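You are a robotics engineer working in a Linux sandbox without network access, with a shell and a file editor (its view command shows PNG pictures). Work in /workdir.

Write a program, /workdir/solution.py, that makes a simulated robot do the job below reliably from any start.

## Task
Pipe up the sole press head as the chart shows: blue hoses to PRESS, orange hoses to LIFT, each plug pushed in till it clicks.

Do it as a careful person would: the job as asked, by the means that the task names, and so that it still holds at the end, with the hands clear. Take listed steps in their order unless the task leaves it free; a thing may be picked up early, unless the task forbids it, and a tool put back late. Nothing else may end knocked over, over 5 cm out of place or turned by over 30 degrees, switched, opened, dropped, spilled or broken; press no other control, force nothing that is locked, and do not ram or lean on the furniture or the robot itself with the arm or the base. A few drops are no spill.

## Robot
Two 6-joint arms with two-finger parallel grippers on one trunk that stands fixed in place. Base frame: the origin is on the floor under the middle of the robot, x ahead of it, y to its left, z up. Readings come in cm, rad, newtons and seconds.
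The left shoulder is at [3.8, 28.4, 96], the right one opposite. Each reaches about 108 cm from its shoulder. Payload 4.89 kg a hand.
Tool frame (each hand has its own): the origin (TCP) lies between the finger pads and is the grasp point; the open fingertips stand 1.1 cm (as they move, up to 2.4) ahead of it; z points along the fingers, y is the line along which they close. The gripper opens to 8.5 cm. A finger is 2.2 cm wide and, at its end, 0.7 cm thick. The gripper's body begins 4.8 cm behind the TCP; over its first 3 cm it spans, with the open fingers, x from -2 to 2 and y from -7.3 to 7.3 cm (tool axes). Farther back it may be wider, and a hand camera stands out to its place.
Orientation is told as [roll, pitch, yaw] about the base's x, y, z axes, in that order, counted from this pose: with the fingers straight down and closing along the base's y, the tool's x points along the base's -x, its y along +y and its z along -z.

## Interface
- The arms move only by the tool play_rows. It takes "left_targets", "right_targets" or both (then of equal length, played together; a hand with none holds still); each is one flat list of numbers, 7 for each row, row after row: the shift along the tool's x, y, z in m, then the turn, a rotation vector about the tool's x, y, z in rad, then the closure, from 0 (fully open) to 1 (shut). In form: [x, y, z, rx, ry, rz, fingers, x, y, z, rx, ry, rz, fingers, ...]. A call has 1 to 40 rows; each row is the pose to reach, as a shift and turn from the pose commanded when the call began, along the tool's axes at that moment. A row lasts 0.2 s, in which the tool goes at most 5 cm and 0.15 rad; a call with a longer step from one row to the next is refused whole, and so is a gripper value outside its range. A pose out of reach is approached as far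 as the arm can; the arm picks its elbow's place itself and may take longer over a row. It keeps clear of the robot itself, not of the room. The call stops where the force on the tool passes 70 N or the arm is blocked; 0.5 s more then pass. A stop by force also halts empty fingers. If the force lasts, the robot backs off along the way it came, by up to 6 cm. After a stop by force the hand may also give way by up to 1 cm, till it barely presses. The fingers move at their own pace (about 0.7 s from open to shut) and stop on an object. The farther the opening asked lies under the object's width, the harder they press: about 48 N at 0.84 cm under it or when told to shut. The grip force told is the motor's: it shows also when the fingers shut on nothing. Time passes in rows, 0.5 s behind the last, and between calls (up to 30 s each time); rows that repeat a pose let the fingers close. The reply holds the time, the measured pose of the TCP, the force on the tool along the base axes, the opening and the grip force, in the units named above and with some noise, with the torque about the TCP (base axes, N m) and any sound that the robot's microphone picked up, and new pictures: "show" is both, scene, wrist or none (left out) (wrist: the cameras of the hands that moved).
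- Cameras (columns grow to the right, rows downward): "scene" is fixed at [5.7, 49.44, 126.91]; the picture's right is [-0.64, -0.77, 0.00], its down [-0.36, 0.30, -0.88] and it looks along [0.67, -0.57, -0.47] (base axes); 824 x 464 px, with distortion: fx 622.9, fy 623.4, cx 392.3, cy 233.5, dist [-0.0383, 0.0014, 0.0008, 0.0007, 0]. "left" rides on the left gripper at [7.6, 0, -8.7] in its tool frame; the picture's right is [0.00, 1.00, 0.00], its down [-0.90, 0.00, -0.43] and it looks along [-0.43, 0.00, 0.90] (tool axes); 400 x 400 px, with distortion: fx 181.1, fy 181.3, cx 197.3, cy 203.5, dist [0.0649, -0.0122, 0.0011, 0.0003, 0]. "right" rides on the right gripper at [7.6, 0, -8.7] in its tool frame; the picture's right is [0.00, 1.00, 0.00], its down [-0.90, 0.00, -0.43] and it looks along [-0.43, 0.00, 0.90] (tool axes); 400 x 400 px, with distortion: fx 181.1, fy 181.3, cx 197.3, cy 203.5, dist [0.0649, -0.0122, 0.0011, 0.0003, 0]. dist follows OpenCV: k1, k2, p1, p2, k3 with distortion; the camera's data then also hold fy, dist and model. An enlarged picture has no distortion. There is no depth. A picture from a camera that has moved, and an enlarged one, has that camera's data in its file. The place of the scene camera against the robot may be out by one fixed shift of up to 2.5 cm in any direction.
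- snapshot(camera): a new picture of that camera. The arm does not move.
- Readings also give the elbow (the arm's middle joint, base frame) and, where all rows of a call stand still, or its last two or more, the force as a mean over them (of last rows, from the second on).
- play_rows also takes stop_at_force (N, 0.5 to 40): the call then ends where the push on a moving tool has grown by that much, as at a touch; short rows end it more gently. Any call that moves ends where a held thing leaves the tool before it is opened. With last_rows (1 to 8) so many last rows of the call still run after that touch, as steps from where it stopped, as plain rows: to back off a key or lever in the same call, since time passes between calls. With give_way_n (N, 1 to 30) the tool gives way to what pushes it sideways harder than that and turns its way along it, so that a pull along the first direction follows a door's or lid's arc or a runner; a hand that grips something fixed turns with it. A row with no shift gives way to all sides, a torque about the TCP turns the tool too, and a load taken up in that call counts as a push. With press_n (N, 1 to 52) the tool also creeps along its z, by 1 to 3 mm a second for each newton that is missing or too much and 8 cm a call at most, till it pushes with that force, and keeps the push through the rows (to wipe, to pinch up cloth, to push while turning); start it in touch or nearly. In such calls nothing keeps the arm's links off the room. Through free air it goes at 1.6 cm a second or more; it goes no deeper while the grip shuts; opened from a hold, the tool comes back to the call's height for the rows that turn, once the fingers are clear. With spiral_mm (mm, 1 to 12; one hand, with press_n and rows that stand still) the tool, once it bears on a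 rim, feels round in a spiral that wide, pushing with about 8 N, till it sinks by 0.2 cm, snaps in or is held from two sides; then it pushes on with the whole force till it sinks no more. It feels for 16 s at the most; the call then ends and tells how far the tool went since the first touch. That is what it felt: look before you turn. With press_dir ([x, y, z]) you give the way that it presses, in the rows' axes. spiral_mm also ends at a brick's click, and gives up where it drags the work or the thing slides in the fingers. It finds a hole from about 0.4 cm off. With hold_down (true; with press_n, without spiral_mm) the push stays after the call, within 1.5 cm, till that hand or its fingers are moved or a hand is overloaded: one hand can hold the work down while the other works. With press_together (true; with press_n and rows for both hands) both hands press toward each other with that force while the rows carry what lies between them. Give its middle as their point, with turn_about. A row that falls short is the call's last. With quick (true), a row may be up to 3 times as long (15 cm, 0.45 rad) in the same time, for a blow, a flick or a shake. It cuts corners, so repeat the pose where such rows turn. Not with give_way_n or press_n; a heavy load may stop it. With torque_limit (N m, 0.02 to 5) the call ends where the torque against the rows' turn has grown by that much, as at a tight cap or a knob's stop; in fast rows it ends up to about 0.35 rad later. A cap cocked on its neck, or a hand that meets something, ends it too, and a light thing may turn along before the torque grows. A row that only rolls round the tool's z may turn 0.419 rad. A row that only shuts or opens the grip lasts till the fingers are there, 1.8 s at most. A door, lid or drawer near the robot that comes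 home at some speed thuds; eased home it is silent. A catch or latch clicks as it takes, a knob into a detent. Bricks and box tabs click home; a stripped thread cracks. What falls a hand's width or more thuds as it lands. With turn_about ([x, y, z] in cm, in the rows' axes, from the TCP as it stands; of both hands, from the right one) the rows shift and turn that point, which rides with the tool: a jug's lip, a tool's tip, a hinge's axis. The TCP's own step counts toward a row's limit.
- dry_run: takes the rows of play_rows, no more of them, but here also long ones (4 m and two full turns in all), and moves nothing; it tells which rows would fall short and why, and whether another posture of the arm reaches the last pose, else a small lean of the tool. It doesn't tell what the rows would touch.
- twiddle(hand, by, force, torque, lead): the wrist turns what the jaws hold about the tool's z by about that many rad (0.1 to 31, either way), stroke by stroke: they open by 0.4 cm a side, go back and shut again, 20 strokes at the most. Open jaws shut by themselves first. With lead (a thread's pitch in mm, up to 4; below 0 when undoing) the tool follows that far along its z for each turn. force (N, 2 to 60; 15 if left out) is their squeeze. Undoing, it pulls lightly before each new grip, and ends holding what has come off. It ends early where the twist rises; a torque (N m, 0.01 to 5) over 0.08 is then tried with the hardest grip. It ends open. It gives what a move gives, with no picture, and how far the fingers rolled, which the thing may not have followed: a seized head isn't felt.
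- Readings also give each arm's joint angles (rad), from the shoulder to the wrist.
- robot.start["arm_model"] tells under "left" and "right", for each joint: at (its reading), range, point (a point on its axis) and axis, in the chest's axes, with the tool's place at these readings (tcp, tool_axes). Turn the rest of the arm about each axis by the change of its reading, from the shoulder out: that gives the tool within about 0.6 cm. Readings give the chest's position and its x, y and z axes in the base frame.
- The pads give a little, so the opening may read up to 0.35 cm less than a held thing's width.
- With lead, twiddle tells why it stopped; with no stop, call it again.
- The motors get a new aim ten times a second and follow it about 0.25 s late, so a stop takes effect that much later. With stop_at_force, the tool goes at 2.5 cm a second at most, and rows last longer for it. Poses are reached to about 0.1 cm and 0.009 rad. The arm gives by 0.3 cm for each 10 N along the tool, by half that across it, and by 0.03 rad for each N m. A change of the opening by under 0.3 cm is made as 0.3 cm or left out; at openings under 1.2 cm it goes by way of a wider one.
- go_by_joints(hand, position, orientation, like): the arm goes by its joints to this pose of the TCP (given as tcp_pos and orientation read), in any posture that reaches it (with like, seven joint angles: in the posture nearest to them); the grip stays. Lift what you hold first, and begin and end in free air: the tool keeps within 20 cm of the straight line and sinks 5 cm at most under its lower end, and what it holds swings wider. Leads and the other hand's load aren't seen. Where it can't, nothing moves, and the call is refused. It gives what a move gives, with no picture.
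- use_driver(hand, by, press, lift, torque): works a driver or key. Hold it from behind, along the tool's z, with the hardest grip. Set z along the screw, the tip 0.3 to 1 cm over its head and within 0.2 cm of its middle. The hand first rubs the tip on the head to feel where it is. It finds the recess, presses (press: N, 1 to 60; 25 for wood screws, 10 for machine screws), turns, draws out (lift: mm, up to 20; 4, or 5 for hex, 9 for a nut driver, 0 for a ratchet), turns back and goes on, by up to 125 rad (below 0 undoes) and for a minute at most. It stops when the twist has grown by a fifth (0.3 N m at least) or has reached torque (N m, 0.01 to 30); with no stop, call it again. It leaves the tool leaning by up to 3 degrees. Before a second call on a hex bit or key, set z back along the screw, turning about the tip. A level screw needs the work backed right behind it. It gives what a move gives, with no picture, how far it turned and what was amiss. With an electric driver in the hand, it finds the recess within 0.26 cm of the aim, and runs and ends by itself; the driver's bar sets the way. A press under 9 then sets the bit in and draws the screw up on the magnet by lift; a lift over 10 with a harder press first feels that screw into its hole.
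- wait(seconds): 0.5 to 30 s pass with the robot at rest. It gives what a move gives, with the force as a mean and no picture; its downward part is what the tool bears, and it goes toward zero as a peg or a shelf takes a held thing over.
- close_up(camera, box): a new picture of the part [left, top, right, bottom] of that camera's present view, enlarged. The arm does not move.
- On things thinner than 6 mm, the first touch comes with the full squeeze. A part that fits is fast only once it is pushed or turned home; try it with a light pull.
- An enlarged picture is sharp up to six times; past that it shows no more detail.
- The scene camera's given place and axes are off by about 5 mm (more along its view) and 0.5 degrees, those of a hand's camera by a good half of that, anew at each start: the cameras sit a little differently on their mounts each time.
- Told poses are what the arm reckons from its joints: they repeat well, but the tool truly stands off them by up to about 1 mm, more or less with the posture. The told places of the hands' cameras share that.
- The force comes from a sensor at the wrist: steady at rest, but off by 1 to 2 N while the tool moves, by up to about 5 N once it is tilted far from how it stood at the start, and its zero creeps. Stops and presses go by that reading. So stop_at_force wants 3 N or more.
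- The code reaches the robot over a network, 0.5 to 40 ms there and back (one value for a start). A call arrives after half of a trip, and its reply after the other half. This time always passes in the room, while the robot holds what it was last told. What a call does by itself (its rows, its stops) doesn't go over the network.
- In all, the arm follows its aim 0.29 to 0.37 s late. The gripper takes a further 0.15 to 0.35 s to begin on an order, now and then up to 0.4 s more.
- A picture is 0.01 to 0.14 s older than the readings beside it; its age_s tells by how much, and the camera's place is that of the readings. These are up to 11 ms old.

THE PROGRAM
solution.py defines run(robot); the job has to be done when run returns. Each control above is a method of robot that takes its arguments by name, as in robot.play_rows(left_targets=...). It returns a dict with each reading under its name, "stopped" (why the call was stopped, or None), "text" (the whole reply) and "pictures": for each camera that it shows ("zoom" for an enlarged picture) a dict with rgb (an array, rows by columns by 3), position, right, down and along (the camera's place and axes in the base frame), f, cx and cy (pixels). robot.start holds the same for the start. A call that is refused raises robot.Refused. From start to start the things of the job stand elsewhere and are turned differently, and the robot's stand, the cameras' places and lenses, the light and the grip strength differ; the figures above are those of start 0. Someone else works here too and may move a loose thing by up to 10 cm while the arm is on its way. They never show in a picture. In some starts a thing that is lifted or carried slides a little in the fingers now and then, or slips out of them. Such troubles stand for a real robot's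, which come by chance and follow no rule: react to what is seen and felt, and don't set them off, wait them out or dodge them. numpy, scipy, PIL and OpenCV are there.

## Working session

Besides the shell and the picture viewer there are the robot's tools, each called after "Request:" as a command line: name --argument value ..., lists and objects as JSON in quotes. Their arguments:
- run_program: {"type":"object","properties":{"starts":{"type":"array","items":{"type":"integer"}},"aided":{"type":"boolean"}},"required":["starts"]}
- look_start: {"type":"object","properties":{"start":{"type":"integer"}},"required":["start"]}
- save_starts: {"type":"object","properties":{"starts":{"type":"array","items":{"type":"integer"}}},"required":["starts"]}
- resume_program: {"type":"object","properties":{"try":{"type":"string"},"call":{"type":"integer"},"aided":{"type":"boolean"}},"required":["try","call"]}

Start 0 reads:
t: 0.0
left_tcp_pos: [59.85, 19.83, 108.62]
left_orientation: [0.0, 0.0, 0.0]
left_wrist_force: [0.0, 0.0, 0.0]
left_torque: [0.0, 0.0, 0.0]
left_gripper_width: 8.5
left_grasp_force: 0.2
left_joint angles: [0.159, 0.185, 0.0, 1.513, 1.698, 1.571, 0.159]
left_elbow: [13.6, 40.1, 137.79]
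right_tcp_pos: [53.79, -25.26, 101.52]
right_orientation: [0.0, -0.002, 0.0]
right_wrist_force: [0.0, 0.0, 0.0]
right_torque: [0.0, 0.0, 0.0]
right_gripper_width: 8.5
right_grasp_force: 0.0
right_joint angles: [0.07, 0.042, 0.0, 1.861, 1.902, 1.571, 0.07]
right_elbow: [7.7, -41.22, 138.5]
chest position: [-0.02, 0.01, 96.0]
chest axes: [[1.0, -0.0002, 0.0], [0.0002, 1.0, 0.0], [0.0, 0.0, 1.0]]
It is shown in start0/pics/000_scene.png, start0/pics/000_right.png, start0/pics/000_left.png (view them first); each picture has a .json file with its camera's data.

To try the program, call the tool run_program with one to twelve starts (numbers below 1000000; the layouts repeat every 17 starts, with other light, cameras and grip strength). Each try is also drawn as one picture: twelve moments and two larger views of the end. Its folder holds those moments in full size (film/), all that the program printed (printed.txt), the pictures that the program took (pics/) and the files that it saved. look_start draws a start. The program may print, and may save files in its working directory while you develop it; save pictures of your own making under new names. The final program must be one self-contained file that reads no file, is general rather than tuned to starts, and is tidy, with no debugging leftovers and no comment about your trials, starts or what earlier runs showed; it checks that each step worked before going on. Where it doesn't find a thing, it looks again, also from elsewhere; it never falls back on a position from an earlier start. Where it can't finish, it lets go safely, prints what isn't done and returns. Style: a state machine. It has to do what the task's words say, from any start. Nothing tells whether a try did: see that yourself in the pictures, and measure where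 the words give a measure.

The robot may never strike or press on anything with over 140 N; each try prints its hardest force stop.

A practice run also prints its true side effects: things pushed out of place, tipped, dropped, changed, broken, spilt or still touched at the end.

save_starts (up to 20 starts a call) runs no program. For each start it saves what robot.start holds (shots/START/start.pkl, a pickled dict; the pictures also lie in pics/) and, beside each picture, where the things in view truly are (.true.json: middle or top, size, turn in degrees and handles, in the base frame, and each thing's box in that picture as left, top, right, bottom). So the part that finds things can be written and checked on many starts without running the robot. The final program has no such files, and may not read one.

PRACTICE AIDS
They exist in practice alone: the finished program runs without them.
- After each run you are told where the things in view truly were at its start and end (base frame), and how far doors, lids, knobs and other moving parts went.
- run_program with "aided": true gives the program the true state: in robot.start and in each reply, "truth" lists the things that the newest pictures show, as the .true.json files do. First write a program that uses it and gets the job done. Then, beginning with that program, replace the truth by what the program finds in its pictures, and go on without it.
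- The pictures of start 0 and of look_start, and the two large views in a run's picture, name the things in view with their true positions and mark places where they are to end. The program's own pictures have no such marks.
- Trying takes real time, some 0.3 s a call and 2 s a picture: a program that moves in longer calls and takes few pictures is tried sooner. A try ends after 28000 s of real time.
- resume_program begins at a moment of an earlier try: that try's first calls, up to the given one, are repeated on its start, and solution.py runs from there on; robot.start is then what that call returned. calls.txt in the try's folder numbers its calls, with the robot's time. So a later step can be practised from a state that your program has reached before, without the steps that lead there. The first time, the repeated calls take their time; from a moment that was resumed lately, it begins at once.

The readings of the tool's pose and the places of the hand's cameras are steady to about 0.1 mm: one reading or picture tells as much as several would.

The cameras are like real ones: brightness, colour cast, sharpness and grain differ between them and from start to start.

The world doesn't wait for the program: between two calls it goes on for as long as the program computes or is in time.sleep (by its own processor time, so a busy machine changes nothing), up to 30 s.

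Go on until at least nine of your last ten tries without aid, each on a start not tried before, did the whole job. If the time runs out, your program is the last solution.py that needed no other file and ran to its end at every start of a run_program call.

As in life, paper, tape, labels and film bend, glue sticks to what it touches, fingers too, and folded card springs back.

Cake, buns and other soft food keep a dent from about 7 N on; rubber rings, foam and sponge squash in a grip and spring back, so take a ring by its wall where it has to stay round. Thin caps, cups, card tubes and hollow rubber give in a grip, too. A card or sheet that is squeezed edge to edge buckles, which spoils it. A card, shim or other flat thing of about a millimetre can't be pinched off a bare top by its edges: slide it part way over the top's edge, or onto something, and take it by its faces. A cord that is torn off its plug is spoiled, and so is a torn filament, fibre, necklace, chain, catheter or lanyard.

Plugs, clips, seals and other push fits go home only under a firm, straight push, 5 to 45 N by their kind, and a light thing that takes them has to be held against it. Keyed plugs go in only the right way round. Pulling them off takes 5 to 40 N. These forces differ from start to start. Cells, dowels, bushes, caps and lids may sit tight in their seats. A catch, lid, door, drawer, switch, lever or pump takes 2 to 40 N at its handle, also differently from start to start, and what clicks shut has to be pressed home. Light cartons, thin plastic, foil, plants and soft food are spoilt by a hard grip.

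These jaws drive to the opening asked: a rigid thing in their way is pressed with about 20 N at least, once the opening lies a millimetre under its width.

```bash
cd /workdir; ls -laR . | head -50; cat start0/pics/*.json; nproc; free -g; python3 -V
```

```text
.:
total 16
drwxr-xr-x  4 agent agent 4096 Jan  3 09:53 .
drwxr-xr-x 22 root  root  4096 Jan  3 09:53 ..
drwxr-xr-x  2 agent agent 4096 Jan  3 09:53 pics
drwxr-xr-x  3 agent agent 4096 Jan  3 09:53 start0

./pics:
total 8
drwxr-xr-x 2 agent agent 4096 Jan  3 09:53 .
drwxr-xr-x 4 agent agent 4096 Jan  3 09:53 ..

./start0:
total 12
drwxr-xr-x 3 agent agent 4096 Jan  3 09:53 .
drwxr-xr-x 4 agent agent 4096 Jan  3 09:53 ..
drwxr-xr-x 2 agent agent 4096 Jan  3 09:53 pics

./start0/pics:
total 992
drwxr-xr-x 2 agent agent   4096 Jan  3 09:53 .
drwxr-xr-x 3 agent agent   4096 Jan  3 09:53 ..
-rw-r--r-- 1 agent agent    272 Jan  1  1970 000_left.json
-rw-r--r-- 1 agent agent 244576 Jan  1  1970 000_left.png
-rw-r--r-- 1 agent agent    272 Jan  1  1970 000_right.json
-rw-r--r-- 1 agent agent 198482 Jan  1  1970 000_right.png
-rw-r--r-- 1 agent agent    271 Jan  1  1970 000_scene.json
-rw-r--r-- 1 agent agent 547978 Jan  1  1970 000_scene.png
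{"position": [52.2, 19.95, 117.18], "right": [0.0004, 1.0, -0.0009], "down": [0.9021, -0.0001, 0.4315], "along": [0.4315, -0.0009, -0.9021], "f": 181.1, "cx": 197.3, "cy": 203.5, "fy": 181.3, "dist": [0.0649, -0.0122, 0.0011, 0.0003, 0], "model": "radial", "age_s": 0.027}{"position": [46.09, -25.25, 110.1], "right": [0.0008, 1.0, -0.0011], "down": [0.9016, -0.0002, 0.4326], "along": [0.4326, -0.0014, -0.9016], "f": 181.1, "cx": 197.3, "cy": 203.5, "fy": 181.3, "dist": [0.0649, -0.0122, 0.0011, 0.0003, 0], "model": "radial", "age_s": 0.04}{"position": [5.7, 49.44, 126.91], "right": [-0.644, -0.765, 0.0], "down": [-0.3606, 0.3036, -0.8819], "along": [0.6747, -0.5679, -0.4714], "f": 622.9, "cx": 392.3, "cy": 233.5, "fy": 623.4, "dist": [-0.0383, 0.0014, 0.0008, 0.0007, 0], "model": "radial", "age_s": 0.103}2
               total        used        free      shared  buff/cache   available
Mem:               3           0           3           0           0           3
Swap:              0           0           0
Python 3.13.15
```

View /workdir/start0/pics/000_scene.png

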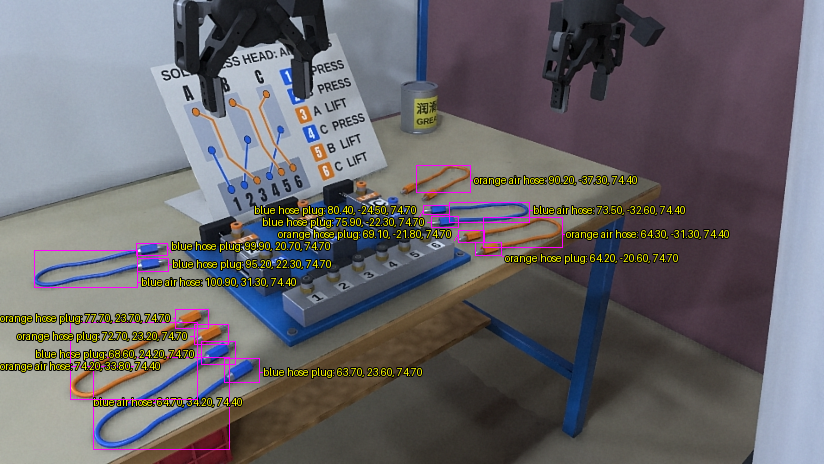

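View /workdir/start0/pics/000_right.png

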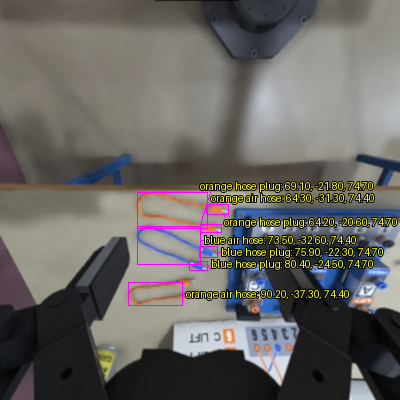

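View /workdir/start0/pics/000_left.png

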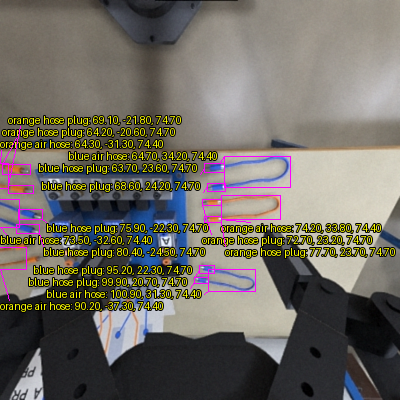

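Request:
save_starts --starts '[0,1,2,3,4,5,6,7,8,9,10,11,12,13,14,15,16]'

```text
shots/0: start.pkl, pics/000_scene.true.json, pics/000_right.true.json, pics/000_left.true.json
shots/1: start.pkl, pics/000_scene.true.json, pics/000_right.true.json, pics/000_left.true.json
shots/2: start.pkl, pics/000_scene.true.json, pics/000_right.true.json, pics/000_left.true.json
shots/3: start.pkl, pics/000_scene.true.json, pics/000_right.true.json, pics/000_left.true.json
shots/4: start.pkl, pics/000_scene.true.json, pics/000_right.true.json, pics/000_left.true.json
shots/5: start.pkl, pics/000_scene.true.json, pics/000_right.true.json, pics/000_left.true.json
shots/6: start.pkl, pics/000_scene.true.json, pics/000_right.true.json, pics/000_left.true.json
shots/7: start.pkl, pics/000_scene.true.json, pics/000_right.true.json, pics/000_left.true.json
shots/8: start.pkl, pics/000_scene.true.json, pics/000_right.true.json, pics/000_left.true.json
shots/9: start.pkl, pics/000_scene.true.json, pics/000_right.true.json, pics/000_left.true.json
shots/10: start.pkl, pics/000_scene.true.json, pics/000_right.true.json, pics/000_left.true.json
shots/11: start.pkl, pics/000_scene.true.json, pics/000_right.true.json, pics/000_left.true.json
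shots/12: start.pkl, pics/000_scene.true.json, pics/000_right.true.json, pics/000_left.true.json
shots/13: start.pkl, pics/000_scene.true.json, pics/000_right.true.json, pics/000_left.true.json
shots/14: start.pkl, pics/000_scene.true.json, pics/000_right.true.json, pics/000_left.true.json
shots/15: start.pkl, pics/000_scene.true.json, pics/000_right.true.json, pics/000_left.true.json
shots/16: start.pkl, pics/000_scene.true.json, pics/000_right.true.json, pics/000_left.true.json
```

```bash
cd /workdir; ls -R shots/0; cat shots/0/pics/000_scene.true.json; echo; cat shots/0/pics/000_left.true.json; echo; python3 -c "
import pickle
d=pickle.load(open('shots/0/start.pkl','rb'))
for k,v in d.items():
    if k=='pictures':
        for kk,vv in v.items():
            print(kk,{a:(b.shape if a=='rgb' else b) for a,b in vv.items()})
    else: print(k,repr(v))
"; pip list 2>/dev/null
```

```text
shots/0:
pics
start.pkl

shots/0/pics:
000_left.json
000_left.png
000_left.true.json
000_right.json
000_right.png
000_right.true.json
000_scene.json
000_scene.png
000_scene.true.json
{"time_s": 0.0, "things": [{"name": "blue air hose", "centre": [64.7, 34.2, 74.4], "corners": [[68.3, 26.7, 74.7], [65.5, 40.7, 74.3], [62.1, 40.4, 74.3], [63.3, 26.0, 74.7]], "top_z": 74.7, "box": [93, 357, 229, 449]}, {"name": "blue hose plug", "centre": [63.7, 23.6, 74.7], "size": [1.4, 1.6, 4.0], "yaw": -111.0, "tilt": 90, "foot_top_z": [74.0, 75.4], "box": [224, 358, 259, 382]}, {"name": "blue hose plug", "centre": [68.6, 24.2, 74.7], "size": [1.4, 1.6, 4.0], "yaw": -36.0, "tilt": 90, "foot_top_z": [74.0, 75.4], "box": [201, 341, 235, 364]}, {"name": "blue air hose", "centre": [73.5, -32.6, 74.4], "corners": [[79.2, -26.7, 74.7], [74.8, -24.5, 74.7], [69.1, -36.9, 74.3], [72.1, -39.1, 74.3]], "top_z":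 74.7, "box": [449, 202, 529, 222]}, {"name": "blue hose plug", "centre": [75.9, -22.3, 74.7], "size": [1.4, 1.6, 4.0], "yaw": -147.0, "tilt": 90, "foot_top_z": [74.0, 75.4], "box": [431, 216, 458, 227]}, {"name": "blue hose plug", "centre": [80.4, -24.5, 74.7], "size": [1.4, 1.6, 4.0], "yaw": -70.0, "tilt": 90, "foot_top_z": [74.0, 75.4], "box": [423, 205, 449, 214]}, {"name": "orange air hose", "centre": [74.2, 33.8, 74.4], "corners": [[77.4, 26.2, 74.7], [74.7, 40.8, 74.3], [71.7, 40.2, 74.3], [72.5, 25.7, 74.7]], "top_z": 74.7, "box": [70, 322, 197, 399]}, {"name": "orange hose plug", "centre": [72.7, 23.2, 74.7], "size": [1.4, 1.6, 4.0], "yaw": -39.0, "tilt": 90, "foot_top_z": [74.0, 75.4], "box": [194, 324, 228, 344]}, {"name": "orange hose plug", "centre": [77.7, 23.7, 74.7], "size": [1.4, 1.6, 4.0], "yaw": -59.0, "tilt": 90, "foot_top_z": [74.0, 75.4], "box": [175, 309, 208, 328]}, {"name": "blue air hose", "centre": [100.9, 31.3, 74.4], "corners": [[104.6, 36.8, 74.3], [101.4, 38.1, 74.3], [96.0, 24.7, 74.7], [100.7, 23.0, 74.7]], "top_z": 74.7, "box": [34, 250, 137, 287]}, {"name": "blue hose plug", "centre": [95.2, 22.3, 74.7], "size": [1.4, 1.6, 4.0], "yaw": -138.0, "tilt": 90, "foot_top_z": [74.0, 75.4], "box": [137, 258, 168, 271]}, {"name": "blue hose plug", "centre": [99.9, 20.7, 74.7], "size": [1.4, 1.6, 4.0], "yaw": -63.0, "tilt": 90, "foot_top_z": [74.0, 75.4], "box": [136, 243, 167, 255]}, {"name": "orange air hose", "centre": [64.3, -31.3, 74.4], "corners": [[68.5, -24.2, 74.7], [63.6, -23.1, 74.7], [61.1, -36.4, 74.3], [65.3, -37.8, 74.3]], "top_z": 74.7, "box": [483, 217, 562, 247]}, {"name": "orange hose plug", "centre": [64.2, -20.6, 74.7], "size": [1.4, 1.6, 4.0], "yaw": -60.0, "tilt": 90, "foot_top_z": [74.0, 75.4], "box": [475, 242, 501, 255]},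 {"name": "orange hose plug", "centre": [69.1, -21.8, 74.7], "size": [1.4, 1.6, 4.0], "yaw": -85.0, "tilt": 90, "foot_top_z": [74.0, 75.4], "box": [458, 230, 484, 242]}, {"name": "orange air hose", "centre": [90.2, -37.3, 74.4], "corners": [[93.9, -42.8, 74.3], [90.9, -29.1, 74.7], [86.0, -30.2, 74.7], [89.5, -43.4, 74.3]], "top_z": 74.7, "box": [416, 165, 470, 192]}]}
{"time_s": 0.0, "things": [{"name": "blue air hose", "centre": [64.7, 34.2, 74.4], "corners": [[68.3, 26.7, 74.7], [65.5, 40.7, 74.3], [62.1, 40.4, 74.3], [63.3, 26.0, 74.7]], "top_z": 74.7, "box": [224, 156, 290, 187]}, {"name": "blue hose plug", "centre": [63.7, 23.6, 74.7], "size": [1.4, 1.6, 4.0], "yaw": -111.0, "tilt": 90, "foot_top_z": [74.0, 75.4], "box": [204, 163, 224, 172]}, {"name": "blue hose plug", "centre": [68.6, 24.2, 74.7], "size": [1.4, 1.6, 4.0], "yaw": -36.0, "tilt": 90, "foot_top_z": [74.0, 75.4], "box": [207, 183, 225, 191]}, {"name": "blue air hose", "centre": [73.5, -32.6, 74.4], "corners": [[79.2, -26.7, 74.7], [74.8, -24.5, 74.7], [69.1, -36.9, 74.3], [72.1, -39.1, 74.3]], "top_z": 74.7, "box": [-6, 199, 19, 227]}, {"name": "blue hose plug", "centre": [75.9, -22.3, 74.7], "size": [1.4, 1.6, 4.0], "yaw": -147.0, "tilt": 90, "foot_top_z": [74.0, 75.4], "box": [18, 209, 42, 219]}, {"name": "blue hose plug", "centre": [80.4, -24.5, 74.7], "size": [1.4, 1.6, 4.0], "yaw": -70.0, "tilt": 90, "foot_top_z": [74.0, 75.4], "box": [16, 224, 39, 233]}, {"name": "orange air hose", "centre": [74.2, 33.8, 74.4], "corners": [[77.4, 26.2, 74.7], [74.7, 40.8, 74.3], [71.7, 40.2, 74.3], [72.5, 25.7, 74.7]], "top_z": 74.7, "box": [221, 195, 280, 219]}, {"name": "orange hose plug", "centre": [72.7, 23.2, 74.7], "size": [1.4, 1.6, 4.0], "yaw": -39.0, "tilt": 90, "foot_top_z": [74.0, 75.4], "box": [202,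 199, 221, 205]}, {"name": "orange hose plug", "centre": [77.7, 23.7, 74.7], "size": [1.4, 1.6, 4.0], "yaw": -59.0, "tilt": 90, "foot_top_z": [74.0, 75.4], "box": [204, 216, 221, 222]}, {"name": "blue air hose", "centre": [100.9, 31.3, 74.4], "corners": [[104.6, 36.8, 74.3], [101.4, 38.1, 74.3], [96.0, 24.7, 74.7], [100.7, 23.0, 74.7]], "top_z": 74.7, "box": [208, 269, 255, 291]}, {"name": "blue hose plug", "centre": [95.2, 22.3, 74.7], "size": [1.4, 1.6, 4.0], "yaw": -138.0, "tilt": 90, "foot_top_z": [74.0, 75.4], "box": [199, 265, 214, 273]}, {"name": "blue hose plug", "centre": [99.9, 20.7, 74.7], "size": [1.4, 1.6, 4.0], "yaw": -63.0, "tilt": 90, "foot_top_z": [74.0, 75.4], "box": [194, 277, 208, 283]}, {"name": "orange air hose", "centre": [64.3, -31.3, 74.4], "corners": [[68.5, -24.2, 74.7], [63.6, -23.1, 74.7], [61.1, -36.4, 74.3], [65.3, -37.8, 74.3]], "top_z": 74.7, "box": [-6, 163, 8, 188]}, {"name": "orange hose plug", "centre": [64.2, -20.6, 74.7], "size": [1.4, 1.6, 4.0], "yaw": -60.0, "tilt": 90, "foot_top_z": [74.0, 75.4], "box": [2, 164, 30, 174]}, {"name": "orange hose plug", "centre": [69.1, -21.8, 74.7], "size": [1.4, 1.6, 4.0], "yaw": -85.0, "tilt": 90, "foot_top_z": [74.0, 75.4], "box": [8, 185, 33, 193]}, {"name": "orange air hose", "centre": [90.2, -37.3, 74.4], "corners": [[93.9, -42.8, 74.3], [90.9, -29.1, 74.7], [86.0, -30.2, 74.7], [89.5, -43.4, 74.3]], "top_z": 74.7, "box": [-7, 247, 26, 269]}]}
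stopped None
text 't: 0.0\nleft_tcp_pos: [59.85, 19.83, 108.62]\nleft_orientation: [0.0, 0.0, 0.0]\nleft_wrist_force: [0.0, 0.0, 0.0]\nleft_torque: [0.0, 0.0, 0.0]\nleft_gripper_width: 8.5\nleft_grasp_force: 0.2\nleft_joint angles: [0.159, 0.185, 0.0, 1.513, 1.698, 1.571, 0.159]\nleft_elbow: [13.6, 40.1, 137.79]\nright_tcp_pos: [53.79, -25.26, 101.52]\nright_orientation: [0.0, -0.002, 0.0]\nright_wrist_force: [0.0, 0.0, 0.0]\nright_torque: [0.0, 0.0, 0.0]\nright_gripper_width: 8.5\nright_grasp_force: 0.0\nright_joint angles: [0.07, 0.042, 0.0, 1.861, 1.902, 1.571, 0.07]\nright_elbow: [7.7, -41.22, 138.5]\nchest position: [-0.02, 0.01, 96.0]\nchest axes: [[1.0, -0.0002, 0.0], [0.0002, 1.0, 0.0], [0.0, 0.0, 1.0]]'
t 0.0
left_tcp_pos [59.85, 19.83, 108.62]
left_orientation [0.0, 0.0, 0.0]
left_wrist_force [0.0, 0.0, 0.0]
left_torque [0.0, 0.0, 0.0]
left_gripper_width 8.5
left_grasp_force 0.2
left_joint angles [0.159, 0.185, 0.0, 1.513, 1.698, 1.571, 0.159]
left_elbow [13.6, 40.1, 137.79]
right_tcp_pos [53.79, -25.26, 101.52]
right_orientation [0.0, -0.002, 0.0]
right_wrist_force [0.0, 0.0, 0.0]
right_torque [0.0, 0.0, 0.0]
right_gripper_width 8.5
right_grasp_force 0.0
right_joint angles [0.07, 0.042, 0.0, 1.861, 1.902, 1.571, 0.07]
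right_elbow [7.7, -41.22, 138.5]
chest position [-0.02, 0.01, 96.0]
chest axes [[1.0, -0.0002, 0.0], [0.0002, 1.0, 0.0], [0.0, 0.0, 1.0]]
scene {'position': array([  5.7 ,  49.44, 126.91]), 'right': array([-0.644, -0.765,  0.   ]), 'down': array([-0.3606,  0.3036, -0.8819]), 'along': array([ 0.6747, -0.5679, -0.4714]), 'f': 622.9, 'cx': 392.3, 'cy': 233.5, 'fy': 623.4, 'dist': array([-0.0383,  0.0014,  0.0008,  0.0007,  0.    ]), 'model': 'radial', 'age_s': 0.103, 'rgb': (464, 824, 3)}
right {'position': array([ 46.09, -25.25, 110.1 ]), 'right': array([ 8.0e-04,  1.0e+00, -1.1e-03]), 'down': array([ 9.016e-01, -2.000e-04,  4.326e-01]), 'along': array([ 0.4326, -0.0014, -0.9016]), 'f': 181.1, 'cx': 197.3, 'cy': 203.5, 'fy': 181.3, 'dist': array([ 0.0649, -0.0122,  0.0011,  0.0003,  0.    ]), 'model': 'radial', 'age_s': 0.04, 'rgb': (400, 400, 3)}
left {'position': array([ 52.2 ,  19.95, 117.18]), 'right': array([ 4.e-04,  1.e+00, -9.e-04]), 'down': array([ 9.021e-01, -1.000e-04,  4.315e-01]), 'along': array([ 4.315e-01, -9.000e-04, -9.021e-01]), 'f': 181.1, 'cx': 197.3, 'cy': 203.5, 'fy': 181.3, 'dist': array([ 0.0649, -0.0122,  0.0011,  0.0003,  0.    ]), 'model': 'radial', 'age_s': 0.027, 'rgb': (400, 400, 3)}
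arm_model {'left': {'at': [0.15795, 0.18448, 0.0, 1.5132, 1.69786, 1.57062, 0.15813], 'range': [[-2.96706, 2.96706], [-1.65806, 1.95477], [0.0, 0.0], [0.03491, 2.86234], [-1.15192, 4.76475], [-2.96706, 2.96706], [-3.05433, 3.05433]], 'point': [[6.0, 42.0, 0.0], [3.83, 28.37, 0.0], [3.83, 28.37, 0.0], [13.59, 40.08, 41.78], [51.99, 33.96, 36.82], [49.99, 21.42, 36.82], [59.87, 19.85, 26.82]], 'axis': [[0.0, 0.0, -1.0], [0.1574, 0.9875, 0.0], [0.0, 0.0, 0.0], [0.1574, 0.9875, 0.0], [-0.1574, -0.9875, 0.0], [0.9875, -0.1574, 0.0002], [-0.0002, 0.0001, 1.0]], 'slides': [False, False, False, False, False, False, False], 'tcp': [59.87, 19.84, 12.62], 'tool_axes': [[-1.0, -0.0001, -0.0002], [-0.0001, 1.0, -0.0001], [0.0002, -0.0001, -1.0]]}, 'right': {'at': [0.06929, 0.04102, 0.0, 1.86104, 1.90311, 1.57149, 0.06964], 'range': [[-2.96706, 2.96706], [-1.65806, 1.95477], [0.0, 0.0], [0.03491, 2.86234], [-1.15192, 4.76475], [-2.96706, 2.96706], [-3.05433, 3.05433]], 'point': [[6.0, -42.0, 0.0], [5.04, -28.23, 0.0], [5.04, -28.23, 0.0], [7.69, -41.18, 42.46], [44.67, -38.61, 29.72], [43.79, -25.94, 29.72], [53.78, -25.26, 19.73]], 'axis': [[0.0, 0.0, 1.0], [-0.0693, 0.9976, 0.0], [0.0, 0.0, 0.0], [-0.0693, 0.9976, 0.0], [0.0693, -0.9976, 0.0], [-0.9976, -0.0693, -0.001], [0.0011, -0.0005, -1.0]], 'slides': [False, False, False, False, False, False, False], 'tcp': [53.8, -25.26, 5.52], 'tool_axes': [[-1.0, 0.0004, -0.0011], [0.0004, 1.0, -0.0005], [0.0011, -0.0005, -1.0]]}}
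```

```bash
cd /workdir; mkdir -p dev view; cat > dev/montage.py <<'E'
import pickle, numpy as np, cv2, sys
def load(s): return pickle.load(open(f'/workdir/shots/{s}/start.pkl','rb'))
if __name__=='__main__':
    for g in range(0,17,4):
        ims=[load(s)['pictures']['scene']['rgb'].copy() for s in range(g,min(g+4,17))]
        for i,im in enumerate(ims): cv2.putText(im,str(g+i),(5,25),0,1,(255,0,0),2)
        while len(ims)<4: ims.append(ims[0]*0)
        m=np.vstack([np.hstack(ims[:2]),np.hstack(ims[2:])])
        cv2.imwrite(f'/workdir/view/scenes{g}.png',m[...,::-1])
    im=load(0)['pictures']['scene']['rgb']
    cv2.imwrite('/workdir/view/s0.png',cv2.resize(im[20:360,130:520],None,fx=3,fy=3,interpolation=cv2.INTER_CUBIC)[...,::-1])
E
python3 dev/montage.py
```

```text
(no output)
```

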